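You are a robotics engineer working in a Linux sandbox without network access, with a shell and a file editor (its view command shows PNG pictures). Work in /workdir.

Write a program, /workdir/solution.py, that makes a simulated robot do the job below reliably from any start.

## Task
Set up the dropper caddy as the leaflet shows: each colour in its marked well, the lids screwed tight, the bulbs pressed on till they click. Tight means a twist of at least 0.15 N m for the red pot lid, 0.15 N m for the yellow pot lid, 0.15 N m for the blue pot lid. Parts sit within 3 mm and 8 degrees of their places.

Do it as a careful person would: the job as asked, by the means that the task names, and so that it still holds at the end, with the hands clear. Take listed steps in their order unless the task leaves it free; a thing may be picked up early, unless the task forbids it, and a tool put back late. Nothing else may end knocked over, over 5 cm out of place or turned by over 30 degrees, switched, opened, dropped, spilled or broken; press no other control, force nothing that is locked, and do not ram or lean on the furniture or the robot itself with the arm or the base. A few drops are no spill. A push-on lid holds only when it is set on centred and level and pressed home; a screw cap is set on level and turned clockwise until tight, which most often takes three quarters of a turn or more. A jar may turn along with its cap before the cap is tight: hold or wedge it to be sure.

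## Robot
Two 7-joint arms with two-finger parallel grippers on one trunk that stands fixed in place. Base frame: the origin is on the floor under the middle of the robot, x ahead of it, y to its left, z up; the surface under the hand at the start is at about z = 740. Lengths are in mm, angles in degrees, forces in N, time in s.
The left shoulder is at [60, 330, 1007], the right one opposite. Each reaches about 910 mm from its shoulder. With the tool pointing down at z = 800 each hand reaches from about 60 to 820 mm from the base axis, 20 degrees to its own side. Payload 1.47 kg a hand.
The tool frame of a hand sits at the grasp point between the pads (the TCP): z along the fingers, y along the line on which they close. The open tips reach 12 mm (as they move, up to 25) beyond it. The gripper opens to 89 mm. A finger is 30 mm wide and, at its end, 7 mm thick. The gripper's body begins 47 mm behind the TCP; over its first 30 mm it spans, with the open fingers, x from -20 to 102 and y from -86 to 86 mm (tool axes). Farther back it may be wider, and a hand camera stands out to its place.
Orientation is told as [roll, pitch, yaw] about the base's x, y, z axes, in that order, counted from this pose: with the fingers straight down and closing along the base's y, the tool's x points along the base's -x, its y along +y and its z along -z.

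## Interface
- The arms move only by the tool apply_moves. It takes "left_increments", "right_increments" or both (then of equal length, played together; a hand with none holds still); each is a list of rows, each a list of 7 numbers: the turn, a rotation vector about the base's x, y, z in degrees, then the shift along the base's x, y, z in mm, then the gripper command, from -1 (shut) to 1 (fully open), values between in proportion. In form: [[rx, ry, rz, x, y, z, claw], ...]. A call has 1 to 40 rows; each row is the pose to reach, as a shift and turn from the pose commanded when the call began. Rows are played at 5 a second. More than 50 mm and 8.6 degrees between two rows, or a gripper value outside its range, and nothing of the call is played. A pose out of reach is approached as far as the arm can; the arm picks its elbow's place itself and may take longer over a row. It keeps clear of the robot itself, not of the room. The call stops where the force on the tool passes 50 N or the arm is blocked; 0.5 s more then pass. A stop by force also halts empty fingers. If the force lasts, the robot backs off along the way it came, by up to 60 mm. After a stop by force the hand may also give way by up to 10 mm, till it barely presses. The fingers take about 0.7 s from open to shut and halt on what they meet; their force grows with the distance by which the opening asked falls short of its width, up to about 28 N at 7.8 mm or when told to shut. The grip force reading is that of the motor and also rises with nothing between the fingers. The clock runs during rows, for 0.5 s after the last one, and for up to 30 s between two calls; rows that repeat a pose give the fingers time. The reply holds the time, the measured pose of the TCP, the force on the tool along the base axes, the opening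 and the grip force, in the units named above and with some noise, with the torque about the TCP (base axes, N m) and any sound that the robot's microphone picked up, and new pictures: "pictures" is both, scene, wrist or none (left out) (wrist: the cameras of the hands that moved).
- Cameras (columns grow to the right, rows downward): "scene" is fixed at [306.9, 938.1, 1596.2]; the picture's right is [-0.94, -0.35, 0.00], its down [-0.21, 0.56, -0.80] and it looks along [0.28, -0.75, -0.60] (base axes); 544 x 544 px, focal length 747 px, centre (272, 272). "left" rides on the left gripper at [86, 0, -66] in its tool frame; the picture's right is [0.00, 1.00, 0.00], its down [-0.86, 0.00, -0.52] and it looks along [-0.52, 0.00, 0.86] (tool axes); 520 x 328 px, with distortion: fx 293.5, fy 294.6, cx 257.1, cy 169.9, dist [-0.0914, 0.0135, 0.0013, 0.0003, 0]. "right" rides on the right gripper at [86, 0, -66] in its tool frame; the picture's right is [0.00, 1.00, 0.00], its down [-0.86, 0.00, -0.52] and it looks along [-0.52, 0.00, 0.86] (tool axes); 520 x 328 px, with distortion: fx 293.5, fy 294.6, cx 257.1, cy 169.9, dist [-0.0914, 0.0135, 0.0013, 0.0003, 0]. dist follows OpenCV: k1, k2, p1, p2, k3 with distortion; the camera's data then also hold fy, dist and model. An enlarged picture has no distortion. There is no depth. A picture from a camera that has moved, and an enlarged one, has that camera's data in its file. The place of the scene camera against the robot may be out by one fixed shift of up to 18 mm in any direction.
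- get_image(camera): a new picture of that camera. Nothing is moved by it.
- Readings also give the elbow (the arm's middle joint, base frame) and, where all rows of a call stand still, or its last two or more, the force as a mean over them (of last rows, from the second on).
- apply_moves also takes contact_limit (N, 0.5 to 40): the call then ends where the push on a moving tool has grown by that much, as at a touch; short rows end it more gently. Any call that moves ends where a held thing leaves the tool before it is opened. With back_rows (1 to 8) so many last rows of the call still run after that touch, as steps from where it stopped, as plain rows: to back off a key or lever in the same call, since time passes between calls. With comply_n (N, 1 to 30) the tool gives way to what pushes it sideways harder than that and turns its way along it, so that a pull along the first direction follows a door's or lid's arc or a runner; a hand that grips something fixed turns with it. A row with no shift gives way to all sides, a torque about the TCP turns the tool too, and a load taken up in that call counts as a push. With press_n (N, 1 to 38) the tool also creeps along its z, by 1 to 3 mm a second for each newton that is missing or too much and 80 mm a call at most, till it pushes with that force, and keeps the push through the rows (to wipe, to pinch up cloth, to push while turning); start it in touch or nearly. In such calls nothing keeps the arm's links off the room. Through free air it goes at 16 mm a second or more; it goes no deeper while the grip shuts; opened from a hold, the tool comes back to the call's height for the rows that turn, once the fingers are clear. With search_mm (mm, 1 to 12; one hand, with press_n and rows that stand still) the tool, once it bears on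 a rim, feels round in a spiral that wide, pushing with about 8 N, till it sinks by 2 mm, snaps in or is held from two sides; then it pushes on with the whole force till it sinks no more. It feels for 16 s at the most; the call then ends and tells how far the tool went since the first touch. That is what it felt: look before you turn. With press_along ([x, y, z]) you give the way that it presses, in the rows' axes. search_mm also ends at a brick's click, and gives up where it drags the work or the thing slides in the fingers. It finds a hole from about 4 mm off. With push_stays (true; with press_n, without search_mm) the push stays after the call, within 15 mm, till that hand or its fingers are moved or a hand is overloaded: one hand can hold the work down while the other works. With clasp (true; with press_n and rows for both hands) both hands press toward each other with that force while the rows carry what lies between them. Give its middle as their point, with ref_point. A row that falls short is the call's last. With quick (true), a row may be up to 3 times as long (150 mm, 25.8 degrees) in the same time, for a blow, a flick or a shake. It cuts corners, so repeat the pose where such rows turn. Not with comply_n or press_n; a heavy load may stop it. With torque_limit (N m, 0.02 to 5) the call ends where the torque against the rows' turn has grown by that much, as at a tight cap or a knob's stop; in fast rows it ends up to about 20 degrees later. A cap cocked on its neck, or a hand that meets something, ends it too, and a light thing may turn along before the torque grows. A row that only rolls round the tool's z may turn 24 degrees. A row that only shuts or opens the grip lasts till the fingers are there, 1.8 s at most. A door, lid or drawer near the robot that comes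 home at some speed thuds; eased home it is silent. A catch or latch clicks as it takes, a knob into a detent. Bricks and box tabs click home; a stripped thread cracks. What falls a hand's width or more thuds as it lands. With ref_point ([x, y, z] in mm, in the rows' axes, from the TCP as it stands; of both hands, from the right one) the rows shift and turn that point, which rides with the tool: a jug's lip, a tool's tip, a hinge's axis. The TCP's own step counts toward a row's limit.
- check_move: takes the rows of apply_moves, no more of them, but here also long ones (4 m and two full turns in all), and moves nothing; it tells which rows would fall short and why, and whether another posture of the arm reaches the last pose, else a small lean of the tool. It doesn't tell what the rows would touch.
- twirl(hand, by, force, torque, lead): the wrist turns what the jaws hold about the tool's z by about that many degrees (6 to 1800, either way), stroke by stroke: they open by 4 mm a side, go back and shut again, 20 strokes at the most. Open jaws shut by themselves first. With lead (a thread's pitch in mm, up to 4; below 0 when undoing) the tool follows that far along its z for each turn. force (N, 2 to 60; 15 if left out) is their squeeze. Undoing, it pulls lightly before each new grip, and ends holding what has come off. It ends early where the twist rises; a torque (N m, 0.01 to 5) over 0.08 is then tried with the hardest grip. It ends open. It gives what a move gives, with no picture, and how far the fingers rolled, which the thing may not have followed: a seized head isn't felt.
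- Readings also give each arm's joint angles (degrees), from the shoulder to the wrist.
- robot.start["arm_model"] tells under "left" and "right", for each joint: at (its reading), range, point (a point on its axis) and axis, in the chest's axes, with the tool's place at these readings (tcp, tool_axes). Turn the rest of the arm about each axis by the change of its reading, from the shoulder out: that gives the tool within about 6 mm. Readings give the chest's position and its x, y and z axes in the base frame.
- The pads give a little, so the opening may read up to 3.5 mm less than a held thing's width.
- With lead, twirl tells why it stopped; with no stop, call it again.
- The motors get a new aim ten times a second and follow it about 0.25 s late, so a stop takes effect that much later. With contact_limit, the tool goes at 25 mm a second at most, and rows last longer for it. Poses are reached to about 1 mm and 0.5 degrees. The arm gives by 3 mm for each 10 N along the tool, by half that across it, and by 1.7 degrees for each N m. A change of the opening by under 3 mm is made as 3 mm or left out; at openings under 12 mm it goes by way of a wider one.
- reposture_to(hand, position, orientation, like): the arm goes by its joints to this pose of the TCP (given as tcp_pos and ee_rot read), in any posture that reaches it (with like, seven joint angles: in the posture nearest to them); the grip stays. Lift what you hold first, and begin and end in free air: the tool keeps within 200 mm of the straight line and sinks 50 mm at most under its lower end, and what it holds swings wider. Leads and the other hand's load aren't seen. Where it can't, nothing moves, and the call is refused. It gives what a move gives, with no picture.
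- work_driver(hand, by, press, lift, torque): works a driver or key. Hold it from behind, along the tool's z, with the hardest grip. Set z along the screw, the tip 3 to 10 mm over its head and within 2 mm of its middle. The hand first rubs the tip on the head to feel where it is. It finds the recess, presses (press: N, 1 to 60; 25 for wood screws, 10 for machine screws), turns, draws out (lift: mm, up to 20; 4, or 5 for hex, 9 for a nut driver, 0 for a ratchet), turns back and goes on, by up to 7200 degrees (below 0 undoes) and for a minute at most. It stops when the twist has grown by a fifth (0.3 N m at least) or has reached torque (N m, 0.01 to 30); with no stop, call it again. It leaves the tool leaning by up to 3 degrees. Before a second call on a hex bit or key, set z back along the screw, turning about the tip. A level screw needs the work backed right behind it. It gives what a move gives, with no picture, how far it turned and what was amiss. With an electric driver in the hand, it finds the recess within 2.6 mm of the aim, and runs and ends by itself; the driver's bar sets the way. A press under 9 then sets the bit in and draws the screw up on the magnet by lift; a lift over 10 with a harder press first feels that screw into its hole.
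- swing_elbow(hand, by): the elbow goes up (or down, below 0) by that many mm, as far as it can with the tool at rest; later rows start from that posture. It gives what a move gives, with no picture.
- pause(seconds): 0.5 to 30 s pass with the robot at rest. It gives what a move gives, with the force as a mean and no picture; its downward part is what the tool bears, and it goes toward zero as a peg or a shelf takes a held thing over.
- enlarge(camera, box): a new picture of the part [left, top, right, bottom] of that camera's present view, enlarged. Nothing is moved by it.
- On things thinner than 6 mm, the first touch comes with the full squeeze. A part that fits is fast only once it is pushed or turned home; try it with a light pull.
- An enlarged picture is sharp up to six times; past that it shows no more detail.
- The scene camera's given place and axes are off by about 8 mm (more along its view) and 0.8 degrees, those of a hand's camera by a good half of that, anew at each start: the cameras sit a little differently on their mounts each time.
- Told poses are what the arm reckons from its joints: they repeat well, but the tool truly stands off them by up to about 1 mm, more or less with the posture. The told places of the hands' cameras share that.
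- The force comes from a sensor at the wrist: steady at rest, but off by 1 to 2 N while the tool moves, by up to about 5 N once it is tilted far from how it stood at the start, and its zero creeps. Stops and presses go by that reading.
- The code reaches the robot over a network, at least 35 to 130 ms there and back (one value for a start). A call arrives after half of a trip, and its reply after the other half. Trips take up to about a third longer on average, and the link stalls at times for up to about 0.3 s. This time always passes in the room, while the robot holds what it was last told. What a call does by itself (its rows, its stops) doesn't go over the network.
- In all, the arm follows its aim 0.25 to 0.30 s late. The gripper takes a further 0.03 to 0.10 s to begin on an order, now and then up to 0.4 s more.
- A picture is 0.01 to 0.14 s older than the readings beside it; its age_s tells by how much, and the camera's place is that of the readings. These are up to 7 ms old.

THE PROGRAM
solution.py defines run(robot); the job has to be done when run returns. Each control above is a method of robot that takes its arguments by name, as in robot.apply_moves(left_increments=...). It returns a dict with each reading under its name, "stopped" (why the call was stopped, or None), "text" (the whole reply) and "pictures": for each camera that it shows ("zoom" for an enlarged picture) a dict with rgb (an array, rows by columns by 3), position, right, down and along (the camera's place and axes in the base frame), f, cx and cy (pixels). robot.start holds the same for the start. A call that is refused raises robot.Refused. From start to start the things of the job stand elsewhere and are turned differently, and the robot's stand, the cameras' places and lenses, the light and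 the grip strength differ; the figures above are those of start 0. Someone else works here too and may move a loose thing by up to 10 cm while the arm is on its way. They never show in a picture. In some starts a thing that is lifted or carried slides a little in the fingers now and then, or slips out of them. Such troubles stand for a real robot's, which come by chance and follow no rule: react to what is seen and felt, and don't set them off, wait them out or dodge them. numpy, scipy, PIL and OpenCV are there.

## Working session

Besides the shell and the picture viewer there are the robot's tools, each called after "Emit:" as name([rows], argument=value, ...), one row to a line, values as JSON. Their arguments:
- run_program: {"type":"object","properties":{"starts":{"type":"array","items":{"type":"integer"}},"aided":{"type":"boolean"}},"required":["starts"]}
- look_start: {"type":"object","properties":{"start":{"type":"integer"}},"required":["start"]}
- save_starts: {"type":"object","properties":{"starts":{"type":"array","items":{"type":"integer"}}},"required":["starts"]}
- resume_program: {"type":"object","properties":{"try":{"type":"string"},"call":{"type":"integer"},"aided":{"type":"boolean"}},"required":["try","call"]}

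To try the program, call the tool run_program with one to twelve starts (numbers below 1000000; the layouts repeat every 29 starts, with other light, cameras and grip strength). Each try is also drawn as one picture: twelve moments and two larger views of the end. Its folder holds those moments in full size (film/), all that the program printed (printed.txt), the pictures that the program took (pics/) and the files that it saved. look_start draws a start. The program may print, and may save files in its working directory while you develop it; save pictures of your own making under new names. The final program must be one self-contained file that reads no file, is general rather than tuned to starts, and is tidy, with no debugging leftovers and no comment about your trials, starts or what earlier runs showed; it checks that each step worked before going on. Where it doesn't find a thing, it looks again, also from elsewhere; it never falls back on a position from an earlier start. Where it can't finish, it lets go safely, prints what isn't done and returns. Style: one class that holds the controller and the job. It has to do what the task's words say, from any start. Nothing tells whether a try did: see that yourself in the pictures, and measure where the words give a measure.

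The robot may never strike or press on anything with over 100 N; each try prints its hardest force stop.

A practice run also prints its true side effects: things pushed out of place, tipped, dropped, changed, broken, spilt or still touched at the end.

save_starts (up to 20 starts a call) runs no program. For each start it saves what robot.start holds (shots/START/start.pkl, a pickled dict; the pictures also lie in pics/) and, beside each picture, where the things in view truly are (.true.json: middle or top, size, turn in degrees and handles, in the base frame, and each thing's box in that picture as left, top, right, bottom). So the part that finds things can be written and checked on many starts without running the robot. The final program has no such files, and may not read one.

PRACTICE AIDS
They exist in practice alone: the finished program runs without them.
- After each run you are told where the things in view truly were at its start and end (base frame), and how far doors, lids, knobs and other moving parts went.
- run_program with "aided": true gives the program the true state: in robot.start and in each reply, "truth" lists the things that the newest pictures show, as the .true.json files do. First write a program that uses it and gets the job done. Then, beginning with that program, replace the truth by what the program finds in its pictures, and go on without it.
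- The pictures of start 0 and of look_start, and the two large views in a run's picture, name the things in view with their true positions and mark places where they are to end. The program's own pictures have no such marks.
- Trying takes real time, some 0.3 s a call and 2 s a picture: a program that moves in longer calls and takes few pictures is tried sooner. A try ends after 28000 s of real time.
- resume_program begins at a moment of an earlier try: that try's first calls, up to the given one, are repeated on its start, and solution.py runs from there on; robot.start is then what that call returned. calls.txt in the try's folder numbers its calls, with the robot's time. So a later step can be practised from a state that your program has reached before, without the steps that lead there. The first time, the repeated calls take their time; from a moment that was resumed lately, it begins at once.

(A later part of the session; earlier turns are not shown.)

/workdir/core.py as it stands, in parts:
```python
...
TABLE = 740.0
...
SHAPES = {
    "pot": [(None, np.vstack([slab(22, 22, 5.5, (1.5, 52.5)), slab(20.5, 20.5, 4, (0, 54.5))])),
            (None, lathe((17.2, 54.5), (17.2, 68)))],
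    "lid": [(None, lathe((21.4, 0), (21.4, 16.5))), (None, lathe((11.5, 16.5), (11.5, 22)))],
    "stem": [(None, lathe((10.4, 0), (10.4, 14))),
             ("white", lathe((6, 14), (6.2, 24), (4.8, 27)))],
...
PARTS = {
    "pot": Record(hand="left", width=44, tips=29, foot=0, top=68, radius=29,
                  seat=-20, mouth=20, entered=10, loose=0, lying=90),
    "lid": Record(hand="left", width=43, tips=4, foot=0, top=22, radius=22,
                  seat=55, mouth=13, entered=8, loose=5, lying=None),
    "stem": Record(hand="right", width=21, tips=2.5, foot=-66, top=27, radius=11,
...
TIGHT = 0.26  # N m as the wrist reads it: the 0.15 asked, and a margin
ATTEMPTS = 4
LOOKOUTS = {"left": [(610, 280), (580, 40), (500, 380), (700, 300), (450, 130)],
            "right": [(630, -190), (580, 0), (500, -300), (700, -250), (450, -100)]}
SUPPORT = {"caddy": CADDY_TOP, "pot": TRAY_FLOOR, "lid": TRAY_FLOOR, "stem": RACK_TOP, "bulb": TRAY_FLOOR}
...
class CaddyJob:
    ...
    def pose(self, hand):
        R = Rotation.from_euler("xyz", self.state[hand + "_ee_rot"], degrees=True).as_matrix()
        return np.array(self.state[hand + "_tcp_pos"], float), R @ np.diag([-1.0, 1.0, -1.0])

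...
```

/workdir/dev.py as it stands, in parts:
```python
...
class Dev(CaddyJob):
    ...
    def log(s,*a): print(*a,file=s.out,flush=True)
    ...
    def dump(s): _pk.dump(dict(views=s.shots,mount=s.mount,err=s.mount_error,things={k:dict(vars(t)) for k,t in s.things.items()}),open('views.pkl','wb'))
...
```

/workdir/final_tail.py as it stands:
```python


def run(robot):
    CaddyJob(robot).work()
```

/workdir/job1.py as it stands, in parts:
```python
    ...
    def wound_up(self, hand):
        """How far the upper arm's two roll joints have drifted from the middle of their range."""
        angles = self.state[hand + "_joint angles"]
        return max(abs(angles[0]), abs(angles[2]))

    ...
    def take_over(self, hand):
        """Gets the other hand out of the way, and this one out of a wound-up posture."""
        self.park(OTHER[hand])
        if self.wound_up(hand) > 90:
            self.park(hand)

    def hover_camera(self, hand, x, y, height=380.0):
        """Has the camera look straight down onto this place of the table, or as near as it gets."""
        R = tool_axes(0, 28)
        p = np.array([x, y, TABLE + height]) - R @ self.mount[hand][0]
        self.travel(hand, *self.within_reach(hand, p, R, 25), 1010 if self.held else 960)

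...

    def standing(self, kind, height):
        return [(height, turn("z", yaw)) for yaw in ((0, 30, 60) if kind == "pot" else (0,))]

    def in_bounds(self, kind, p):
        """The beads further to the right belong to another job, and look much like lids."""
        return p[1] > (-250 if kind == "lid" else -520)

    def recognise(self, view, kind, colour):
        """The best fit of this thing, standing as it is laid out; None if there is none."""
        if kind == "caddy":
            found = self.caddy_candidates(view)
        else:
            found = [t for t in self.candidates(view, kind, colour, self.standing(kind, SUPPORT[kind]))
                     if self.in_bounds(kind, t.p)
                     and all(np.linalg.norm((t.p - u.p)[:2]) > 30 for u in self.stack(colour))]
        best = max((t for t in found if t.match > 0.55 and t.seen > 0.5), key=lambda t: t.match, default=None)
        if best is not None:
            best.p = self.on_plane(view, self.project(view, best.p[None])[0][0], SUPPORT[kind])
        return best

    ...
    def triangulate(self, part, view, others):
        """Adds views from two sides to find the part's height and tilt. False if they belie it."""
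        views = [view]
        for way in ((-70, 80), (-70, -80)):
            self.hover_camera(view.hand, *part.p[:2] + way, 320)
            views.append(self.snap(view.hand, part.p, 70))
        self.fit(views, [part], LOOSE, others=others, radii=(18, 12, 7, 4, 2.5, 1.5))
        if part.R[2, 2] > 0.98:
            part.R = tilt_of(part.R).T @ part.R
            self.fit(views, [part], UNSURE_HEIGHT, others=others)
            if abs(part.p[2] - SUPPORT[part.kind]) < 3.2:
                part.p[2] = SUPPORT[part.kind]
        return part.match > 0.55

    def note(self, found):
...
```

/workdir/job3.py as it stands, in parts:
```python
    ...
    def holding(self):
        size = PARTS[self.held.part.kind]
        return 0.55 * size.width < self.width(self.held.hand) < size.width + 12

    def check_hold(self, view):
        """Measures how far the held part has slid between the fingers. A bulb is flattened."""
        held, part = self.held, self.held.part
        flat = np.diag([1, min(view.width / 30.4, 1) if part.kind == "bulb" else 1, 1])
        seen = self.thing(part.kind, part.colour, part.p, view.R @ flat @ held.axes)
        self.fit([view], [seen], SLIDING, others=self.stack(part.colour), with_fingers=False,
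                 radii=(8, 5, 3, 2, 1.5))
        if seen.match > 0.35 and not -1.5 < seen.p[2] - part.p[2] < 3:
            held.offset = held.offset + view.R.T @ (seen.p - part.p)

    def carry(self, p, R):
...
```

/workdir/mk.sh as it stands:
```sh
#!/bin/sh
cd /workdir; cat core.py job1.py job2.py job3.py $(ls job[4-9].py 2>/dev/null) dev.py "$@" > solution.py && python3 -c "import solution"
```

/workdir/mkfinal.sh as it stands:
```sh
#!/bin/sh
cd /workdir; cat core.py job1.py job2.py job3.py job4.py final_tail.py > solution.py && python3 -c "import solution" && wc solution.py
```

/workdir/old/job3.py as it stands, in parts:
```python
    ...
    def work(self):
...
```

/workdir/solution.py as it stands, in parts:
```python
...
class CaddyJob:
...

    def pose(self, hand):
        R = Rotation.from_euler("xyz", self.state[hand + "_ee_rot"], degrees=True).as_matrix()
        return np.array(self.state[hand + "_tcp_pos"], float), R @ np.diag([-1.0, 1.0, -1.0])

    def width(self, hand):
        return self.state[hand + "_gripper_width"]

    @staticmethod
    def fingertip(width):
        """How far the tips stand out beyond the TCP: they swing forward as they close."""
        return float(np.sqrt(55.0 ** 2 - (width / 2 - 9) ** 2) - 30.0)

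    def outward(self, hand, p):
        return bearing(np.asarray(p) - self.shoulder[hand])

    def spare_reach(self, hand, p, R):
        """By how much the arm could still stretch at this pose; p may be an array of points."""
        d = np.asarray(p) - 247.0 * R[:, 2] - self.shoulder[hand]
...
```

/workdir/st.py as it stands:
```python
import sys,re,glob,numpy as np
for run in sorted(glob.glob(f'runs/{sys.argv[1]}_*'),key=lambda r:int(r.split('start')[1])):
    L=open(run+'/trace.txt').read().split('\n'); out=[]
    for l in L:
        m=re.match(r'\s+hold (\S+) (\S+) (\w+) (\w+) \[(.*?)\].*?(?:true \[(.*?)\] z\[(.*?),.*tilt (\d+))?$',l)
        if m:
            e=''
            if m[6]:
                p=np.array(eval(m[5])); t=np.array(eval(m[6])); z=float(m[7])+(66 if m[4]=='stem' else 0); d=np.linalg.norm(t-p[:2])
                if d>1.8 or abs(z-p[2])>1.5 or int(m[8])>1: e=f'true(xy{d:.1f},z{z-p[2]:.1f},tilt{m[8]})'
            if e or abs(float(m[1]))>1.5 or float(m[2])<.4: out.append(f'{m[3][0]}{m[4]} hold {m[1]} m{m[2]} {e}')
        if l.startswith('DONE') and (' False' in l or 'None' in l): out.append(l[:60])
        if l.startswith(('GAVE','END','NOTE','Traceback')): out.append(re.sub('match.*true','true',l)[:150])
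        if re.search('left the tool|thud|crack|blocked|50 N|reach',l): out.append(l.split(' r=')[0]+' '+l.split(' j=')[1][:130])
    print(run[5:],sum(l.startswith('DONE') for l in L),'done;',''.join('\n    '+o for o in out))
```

```bash
cd /workdir && python3 - <<'E'
def sub(f,a,b):
    s=open(f).read(); assert s.count(a)==1,(f,a,s.count(a)); open(f,'w').write(s.replace(a,b))
sub('core.py','ATTEMPTS = 4\n','ATTEMPTS = 4\nSURE = 0.67  # the share of an outline that has to lie on edges to tell a thing from its look-alikes\n')
sub('job1.py','if t.match > 0.55 and t.seen > 0.5), key','if t.match > SURE and t.seen > 0.5), key')
sub('job1.py','''        return part.match > 0.55
''','''        lowest = min((points @ part.R[2]).min() for _, points in SHAPES[part.kind]) + part.p[2]
        return part.match > SURE and lowest > TABLE - 8
''')
sub('job3.py','''        held, part = self.held, self.held.part
        sweep, margin = (45, 15) if held.lean < 45 else (250, 40)
        hang = max(-(S @ held.offset)[2] for S in (R, self.pose(held.hand)[1])) - PARTS[part.kind].foot
        for _ in range(3):
            if not self.holding():
                return False
            floor''','''        held, part = self.held, self.held.part
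        sweep, margin = (45, 15) if held.lean < 45 else (250, 40)
        for _ in range(3):
            if not self.holding():
                return False
            self.take_over(held.hand)
            hang = max(-(S @ held.offset)[2] for S in (R, self.pose(held.hand)[1])) - PARTS[part.kind].foot
            floor''')
E
cat > e15.py <<'E'

class Wind(Dev):
    def pick(s,part):
        if part.colour=='blue' and (part.kind,) not in s.tried:
            s.tried+=((part.kind,),); h=PARTS[part.kind].hand; sg=1 if h=='left' else -1
            for q in ((500,300*sg),(456,274*sg),(456,435*sg)): s.hover_camera(h,*q,320)
            s.log('NOTE wound',s.wound_up(h))
        r=super().pick(part); s.log('NOTE picked',s.wound_up(PARTS[part.kind].hand)) if part.colour=='blue' else 0; return r

def run(robot):
    j=Wind(robot)
    try: j.work()
    finally: j.dump()
E
./mk.sh e15.py
```

```text
(no output)
```

Emit:
run_program(starts=[5,12,13], aided=true)

```text
start 5: the program ran to its end; ended at 562 s after 312 calls; force stops 0; side effects: none; picture: runs/023_start5/film.png
truly, at the start (base frame, mm): dropper caddy base middle [655.0, -62.0, 756.0], turned 29.0 degrees; red dye pot middle [599.0, 247.0, 779.0], turned -84.0 degrees; red dropper stem middle [635.0, -383.0, 796.0], turned -95.0 degrees; yellow dye pot middle [689.0, 250.0, 779.0], turned -94.0 degrees; yellow dropper stem middle [641.0, -321.0, 796.0], turned -95.0 degrees; blue dye pot middle [509.0, 243.0, 779.0], turned -85.0 degrees; blue dropper stem middle [647.0, -259.0, 796.0], turned -95.0 degrees; red pot lid middle [692.0, 162.0, 756.0], turned -88.0 degrees; red dropper bulb middle [466.0, -304.0, 769.0], turned -95.0 degrees; yellow pot lid middle [513.0, 155.0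, 756.0], turned -88.0 degrees; yellow dropper bulb middle [535.0, -266.0, 769.0], turned -95.0 degrees; blue pot lid middle [603.0, 159.0, 756.0], turned -88.0 degrees; blue dropper bulb middle [526.0, -355.0, 769.0], turned -95.0 degrees; dropper tray middle [556.0, -313.0, 777.0], turned -95.0 degrees; yellow dough bead middle [568.0, -513.0, 762.0], turned -82.0 degrees; green dough bead middle [642.0, -515.0, 762.0], turned -176.0 degrees
truly, at the end (base frame, mm): dropper caddy base middle [574.0, -61.0, 756.0], turned 25.0 degrees; red dye pot middle [493.0, -88.0, 786.0], turned -155.0 degrees; red dropper stem middle [493.0, -88.0, 809.0], turned -37.0 degrees; yellow dye pot middle [570.0, -52.0, 786.0], turned -65.0 degrees; yellow dropper stem middle [571.0, -52.0, 809.0], turned -8.0 degrees; blue dye pot middle [647.0, -16.0, 786.0], turned -65.0 degrees; blue dropper stem middle [648.0, -16.0, 809.0], turned -134.0 degrees; red pot lid middle [493.0, -88.0, 818.0], turned 59.0 degrees; red dropper bulb middle [493.0, -88.0, 867.0], turned -72.0 degrees; yellow pot lid middle [570.0, -52.0, 818.0], turned 72.0 degrees; yellow dropper bulb middle [571.0, -52.0, 867.0], turned -74.0 degrees; blue pot lid middle [647.0, -16.0, 818.0], turned 76.0 degrees; blue dropper bulb middle [648.0, -16.0, 867.0], turned -65.0 degrees; green dough bead middle [642.0, -515.0, 762.0], turned -176.0 degrees; dropper tray middle [556.0, -313.0, 777.0], turned -95.0 degrees; bead tray middle [678.0, -555.0, 750.0], turned -90.0 degrees
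The caddy is set up.

start 12: the program ran to its end; ended at 569 s after 303 calls; force stops 0; side effects: none; picture: runs/023_start12/film.png
truly, at the start (base frame, mm): dropper caddy base middle [583.0, 120.0, 756.0], turned -145.0 degrees; red dye pot middle [553.0, 443.0, 779.0], turned -86.0 degrees; red dropper stem middle [712.0, -186.0, 796.0], turned -90.0 degrees; yellow dye pot middle [643.0, 444.0, 779.0], turned -96.0 degrees; yellow dropper stem middle [712.0, -124.0, 796.0], turned -90.0 degrees; blue dye pot middle [463.0, 443.0, 779.0], turned -87.0 degrees; blue dropper stem middle [712.0, -62.0, 796.0], turned -90.0 degrees; red pot lid middle [643.0, 356.0, 756.0], turned -90.0 degrees; red dropper bulb middle [536.0, -124.0, 769.0], turned -90.0 degrees; yellow pot lid middle [463.0, 355.0, 756.0], turned -90.0 degrees; yellow dropper bulb middle [601.0, -79.0, 769.0], turned -90.0 degrees; blue pot lid middle [553.0, 355.0, 756.0], turned -90.0 degrees; blue dropper bulb middle [601.0, -169.0, 769.0], turned -90.0 degrees; pot tray middle [553.0, 400.0, 750.0], turned -90.0 degrees; yellow dough bead middle [519.0, -313.0, 762.0], turned -82.0 degrees; dropper tray middle [626.0, -124.0, 777.0], turned -90.0 degrees
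truly, at the end (base frame, mm): dropper caddy base middle [445.0, 118.0, 756.0], turned -137.0 degrees; red dye pot middle [514.0, 168.0, 786.0], turned -137.0 degrees; red dropper stem middle [515.0, 169.0, 809.0], turned 4.0 degrees; yellow dye pot middle [452.0, 111.0, 786.0], turned -47.0 degrees; yellow dropper stem middle [453.0, 111.0, 809.0], turned -90.0 degrees; blue dye pot middle [390.0, 53.0, 786.0], turned -47.0 degrees; blue dropper stem middle [391.0, 53.0, 809.0], turned -94.0 degrees; red pot lid middle [514.0, 168.0, 818.0], turned 71.0 degrees; red dropper bulb middle [515.0, 169.0, 867.0], turned -66.0 degrees; yellow pot lid middle [452.0, 111.0, 818.0], turned 61.0 degrees; yellow dropper bulb middle [453.0, 111.0, 867.0], turned -67.0 degrees; blue pot lid middle [390.0, 53.0, 818.0], turned 49.0 degrees; blue dropper bulb middle [391.0, 53.0, 867.0], turned -53.0 degrees; pot tray middle [552.0, 407.0, 750.0], turned -90.0 degrees; yellow dough bead middle [519.0, -313.0, 762.0], turned -82.0 degrees; blue dough bead middle [593.0, -398.0, 762.0], turned 12.0 degrees
The caddy is set up.

start 13: the program ran to its end; ended at 579 s after 298 calls; force stops 0; side effects: none; picture: runs/023_start13/film.png
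truly, at the start (base frame, mm): dropper caddy base middle [586.0, 175.0, 756.0], turned -3.0 degrees; red dye pot middle [669.0, 432.0, 779.0], turned -88.0 degrees; red dropper stem middle [753.0, -178.0, 796.0], turned -85.0 degrees; yellow dye pot middle [759.0, 428.0, 779.0], turned -98.0 degrees; yellow dropper stem middle [748.0, -117.0, 796.0], turned -85.0 degrees; blue dye pot middle [579.0, 435.0, 779.0], turned -89.0 degrees; blue dropper stem middle [742.0, -55.0, 796.0], turned -85.0 degrees; red pot lid middle [755.0, 340.0, 756.0], turned -92.0 degrees; red dropper bulb middle [572.0, -133.0, 769.0], turned -85.0 degrees; yellow pot lid middle [575.0, 347.0, 756.0], turned -92.0 degrees; yellow dropper bulb middle [633.0, -82.0, 769.0], turned -85.0 degrees; blue pot lid middle [665.0, 344.0, 756.0], turned -92.0 degrees; blue dropper bulb middle [641.0, -172.0, 769.0], turned -85.0 degrees; blue dough bead middle [564.0, -396.0, 762.0], turned -129.0 degrees; counting frame base middle [633.0, -630.0, 758.0], turned -90.0 degrees; blue dough bead middle [643.0, -398.0, 762.0], turned 12.0 degrees
truly, at the end (base frame, mm): dropper caddy base middle [496.0, 96.0, 756.0], turned -3.0 degrees; red dye pot middle [412.0, 111.0, 786.0], turned -93.0 degrees; red dropper stem middle [412.0, 111.0, 809.0], turned -46.0 degrees; yellow dye pot middle [497.0, 106.0, 786.0], turned -93.0 degrees; yellow dropper stem middle [497.0, 107.0, 809.0], turned -56.0 degrees; blue dye pot middle [582.0, 101.0, 786.0], turned -93.0 degrees; blue dropper stem middle [582.0, 102.0, 809.0], turned -67.0 degrees; red pot lid middle [412.0, 111.0, 818.0], turned -105.0 degrees; red dropper bulb middle [412.0, 111.0, 867.0], turned -53.0 degrees; yellow pot lid middle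 [497.0, 106.0, 818.0], turned 61.0 degrees; yellow dropper bulb middle [497.0, 107.0, 867.0], turned -63.0 degrees; blue pot lid middle [582.0, 101.0, 818.0], turned 65.0 degrees; blue dropper bulb middle [582.0, 102.0, 867.0], turned -61.0 degrees; green dough bead middle [642.0, -315.0, 762.0], turned -176.0 degrees; pot tray middle [667.0, 389.0, 750.0], turned -92.0 degrees; bead tray middle [678.0, -355.0, 750.0], turned -90.0 degrees
The caddy is set up.
```

```bash
cd /workdir && ls runs | tail -5 && python3 st.py 023 | cut -c1-200; grep -c repos runs/023_*/trace.txt; grep -n "SURE\|take_over" core.py job*.py
```

```text
022_start16
022_start5
023_start12
023_start13
023_start5
023_start5 12 done; 
    NOTE failed ('pot', 'yellow') False
    NOTE look ('pot', 'yellow') True yellow pot [607.7, 271.4, 745.0] yaw 5.2 tilt 0.0 true [607.0, 271.0] z[745.0, 813.0] yaw -85.0 tilt 0
    NOTE wound 25.5
    NOTE picked 16.6
    NOTE wound 16.2
    NOTE picked 16.6
    NOTE wound 31.8
    NOTE picked 38.8
    rbulb hold -2.5 m1 true(xy0.8,z-2.4,tilt0)
    ybulb hold -1.6 m1 
    NOTE wound 53.0
    NOTE picked 114.0
023_start12 12 done; 
    NOTE look ('caddy', None) True  caddy [505.8, 177.7, 772.0] yaw -136.8 tilt 0.0 true [506.0, 177.0] z[740.0, 772.0] yaw -137.0 tilt 0
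    NOTE wound 44.0
    NOTE picked 60.9
    bpot hold -4.1 m1 true(xy0.6,z-4.7,tilt0)
    NOTE wound 12.2
    NOTE picked 7.6
    NOTE wound 19.0
    NOTE picked 15.1
    NOTE wound 18.4
    NOTE picked 17.2
    bbulb hold -1.9 m1 true(xy1.5,z-2.3,tilt0)
023_start13 12 done; 
    NOTE wound 39.5
    NOTE picked 44.6
    NOTE wound 11.9
    NOTE picked 3.0
    NOTE wound 32.7
    NOTE picked 32.9
    NOTE wound 37.8
    NOTE picked 39.3
runs/023_start12/trace.txt:1
runs/023_start13/trace.txt:2
runs/023_start5/trace.txt:1
core.py:104:SURE = 0.67  # the share of an outline that has to lie on edges to tell a thing from its look-alikes
core.py:111:UNSURE_HEIGHT = (30, 30, 5, 0.01, 0.01, 20)
core.py:448:                    self.fit([view], [part], UNSURE_HEIGHT, others=others)
core.py:464:                self.fit([view], [caddy], UNSURE_HEIGHT, others=self.riders(caddy), radii=(18, 12, 7, 4, 2.5, 1.5))
job1.py:28:    def take_over(self, hand):
job1.py:59:        best = max((t for t in found if t.match > SURE and t.seen > 0.5), key=lambda t: t.match, default=None)
job1.py:95:            self.fit(views, [part], UNSURE_HEIGHT, others=others)
job1.py:99:        return part.match > SURE and lowest > TABLE - 8
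job1.py:147:            self.take_over(hand)
job3.py:33:        self.take_over(hand)
job3.py:57:            self.take_over("left")
job3.py:175:            self.take_over(held.hand)
job4.py:82:        self.take_over(size.hand)
```

```bash
cd /workdir && ./mkfinal.sh && awk 'length>115{print FILENAME": "FNR": "length}' solution.py; python3 -m pyflakes solution.py 2>&1 | head; python3 - <<'E'
import ast,re
src=open('/workdir/solution.py').read(); t=ast.parse(src)
for n in ast.walk(t):
    if isinstance(n,ast.FunctionDef):
        if len(re.findall(r'\b'+n.name+r'\b',src))<2: print('unused def',n.name)
        names={x.id for x in ast.walk(n) if isinstance(x,ast.Name) and isinstance(x.ctx,ast.Load)}
        for a in n.args.args+([n.args.kwarg] if n.args.kwarg else []):
            if a.arg not in names and a.arg!='self': print('unused arg',n.name,a.arg)
        if n.args.args and n.args.args[0].arg=='self' and 'self' not in names: print('no self',n.name)
        for x in ast.walk(n):
            if isinstance(x,ast.Name) and isinstance(x.ctx,ast.Store) and x.id not in names and x.id!='_': print('unused var',n.name,x.id)
for n in t.body:
    if isinstance(n,ast.Assign):
        for x in ast.walk(n.targets[0]):
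            if isinstance(x,ast.Name) and len(re.findall(r'\b'+x.id+r'\b',src))<2: print('unused const',x.id)
E
grep -n "travel(.*,.*=" solution.py | cut -c1-140; grep -niE "\b(debug|trial|todo|start [0-9]|run [0-9]|truth|open\()" solution.py
```

```text
 1166  7149 59903 solution.py
python3.13: No module named pyflakes
unused def __init__
no self standing
no self in_bounds
957:            if not self.travel(held.hand, p, R, floor + margin + hang, step=25):
```

View /workdir/runs/023_start5/film.png

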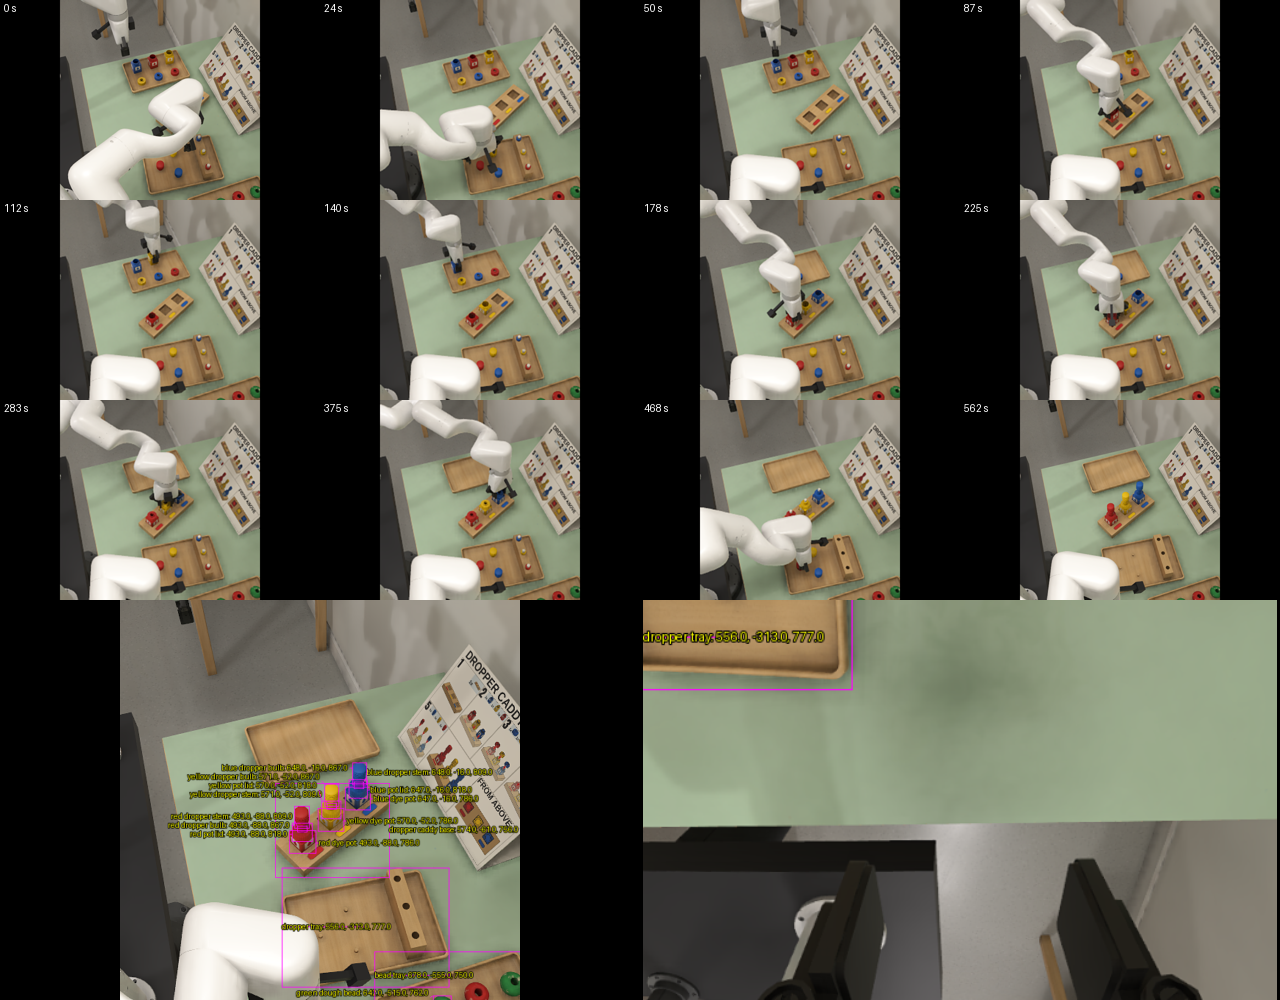

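```bash
cd /workdir && python3 - <<'E'
def sub(f,a,b):
    s=open(f).read(); assert s.count(a)==1,(f,a,s.count(a)); open(f,'w').write(s.replace(a,b))
sub('job1.py','    def standing(self, kind, height):\n','    @staticmethod\n    def standing(kind, height):\n')
sub('job1.py','    def in_bounds(self, kind, p):\n','    @staticmethod\n    def in_bounds(kind, p):\n')
E
./mkfinal.sh && cp solution.py old/final_v2.py
```

```text
 1168  7149 59927 solution.py
```

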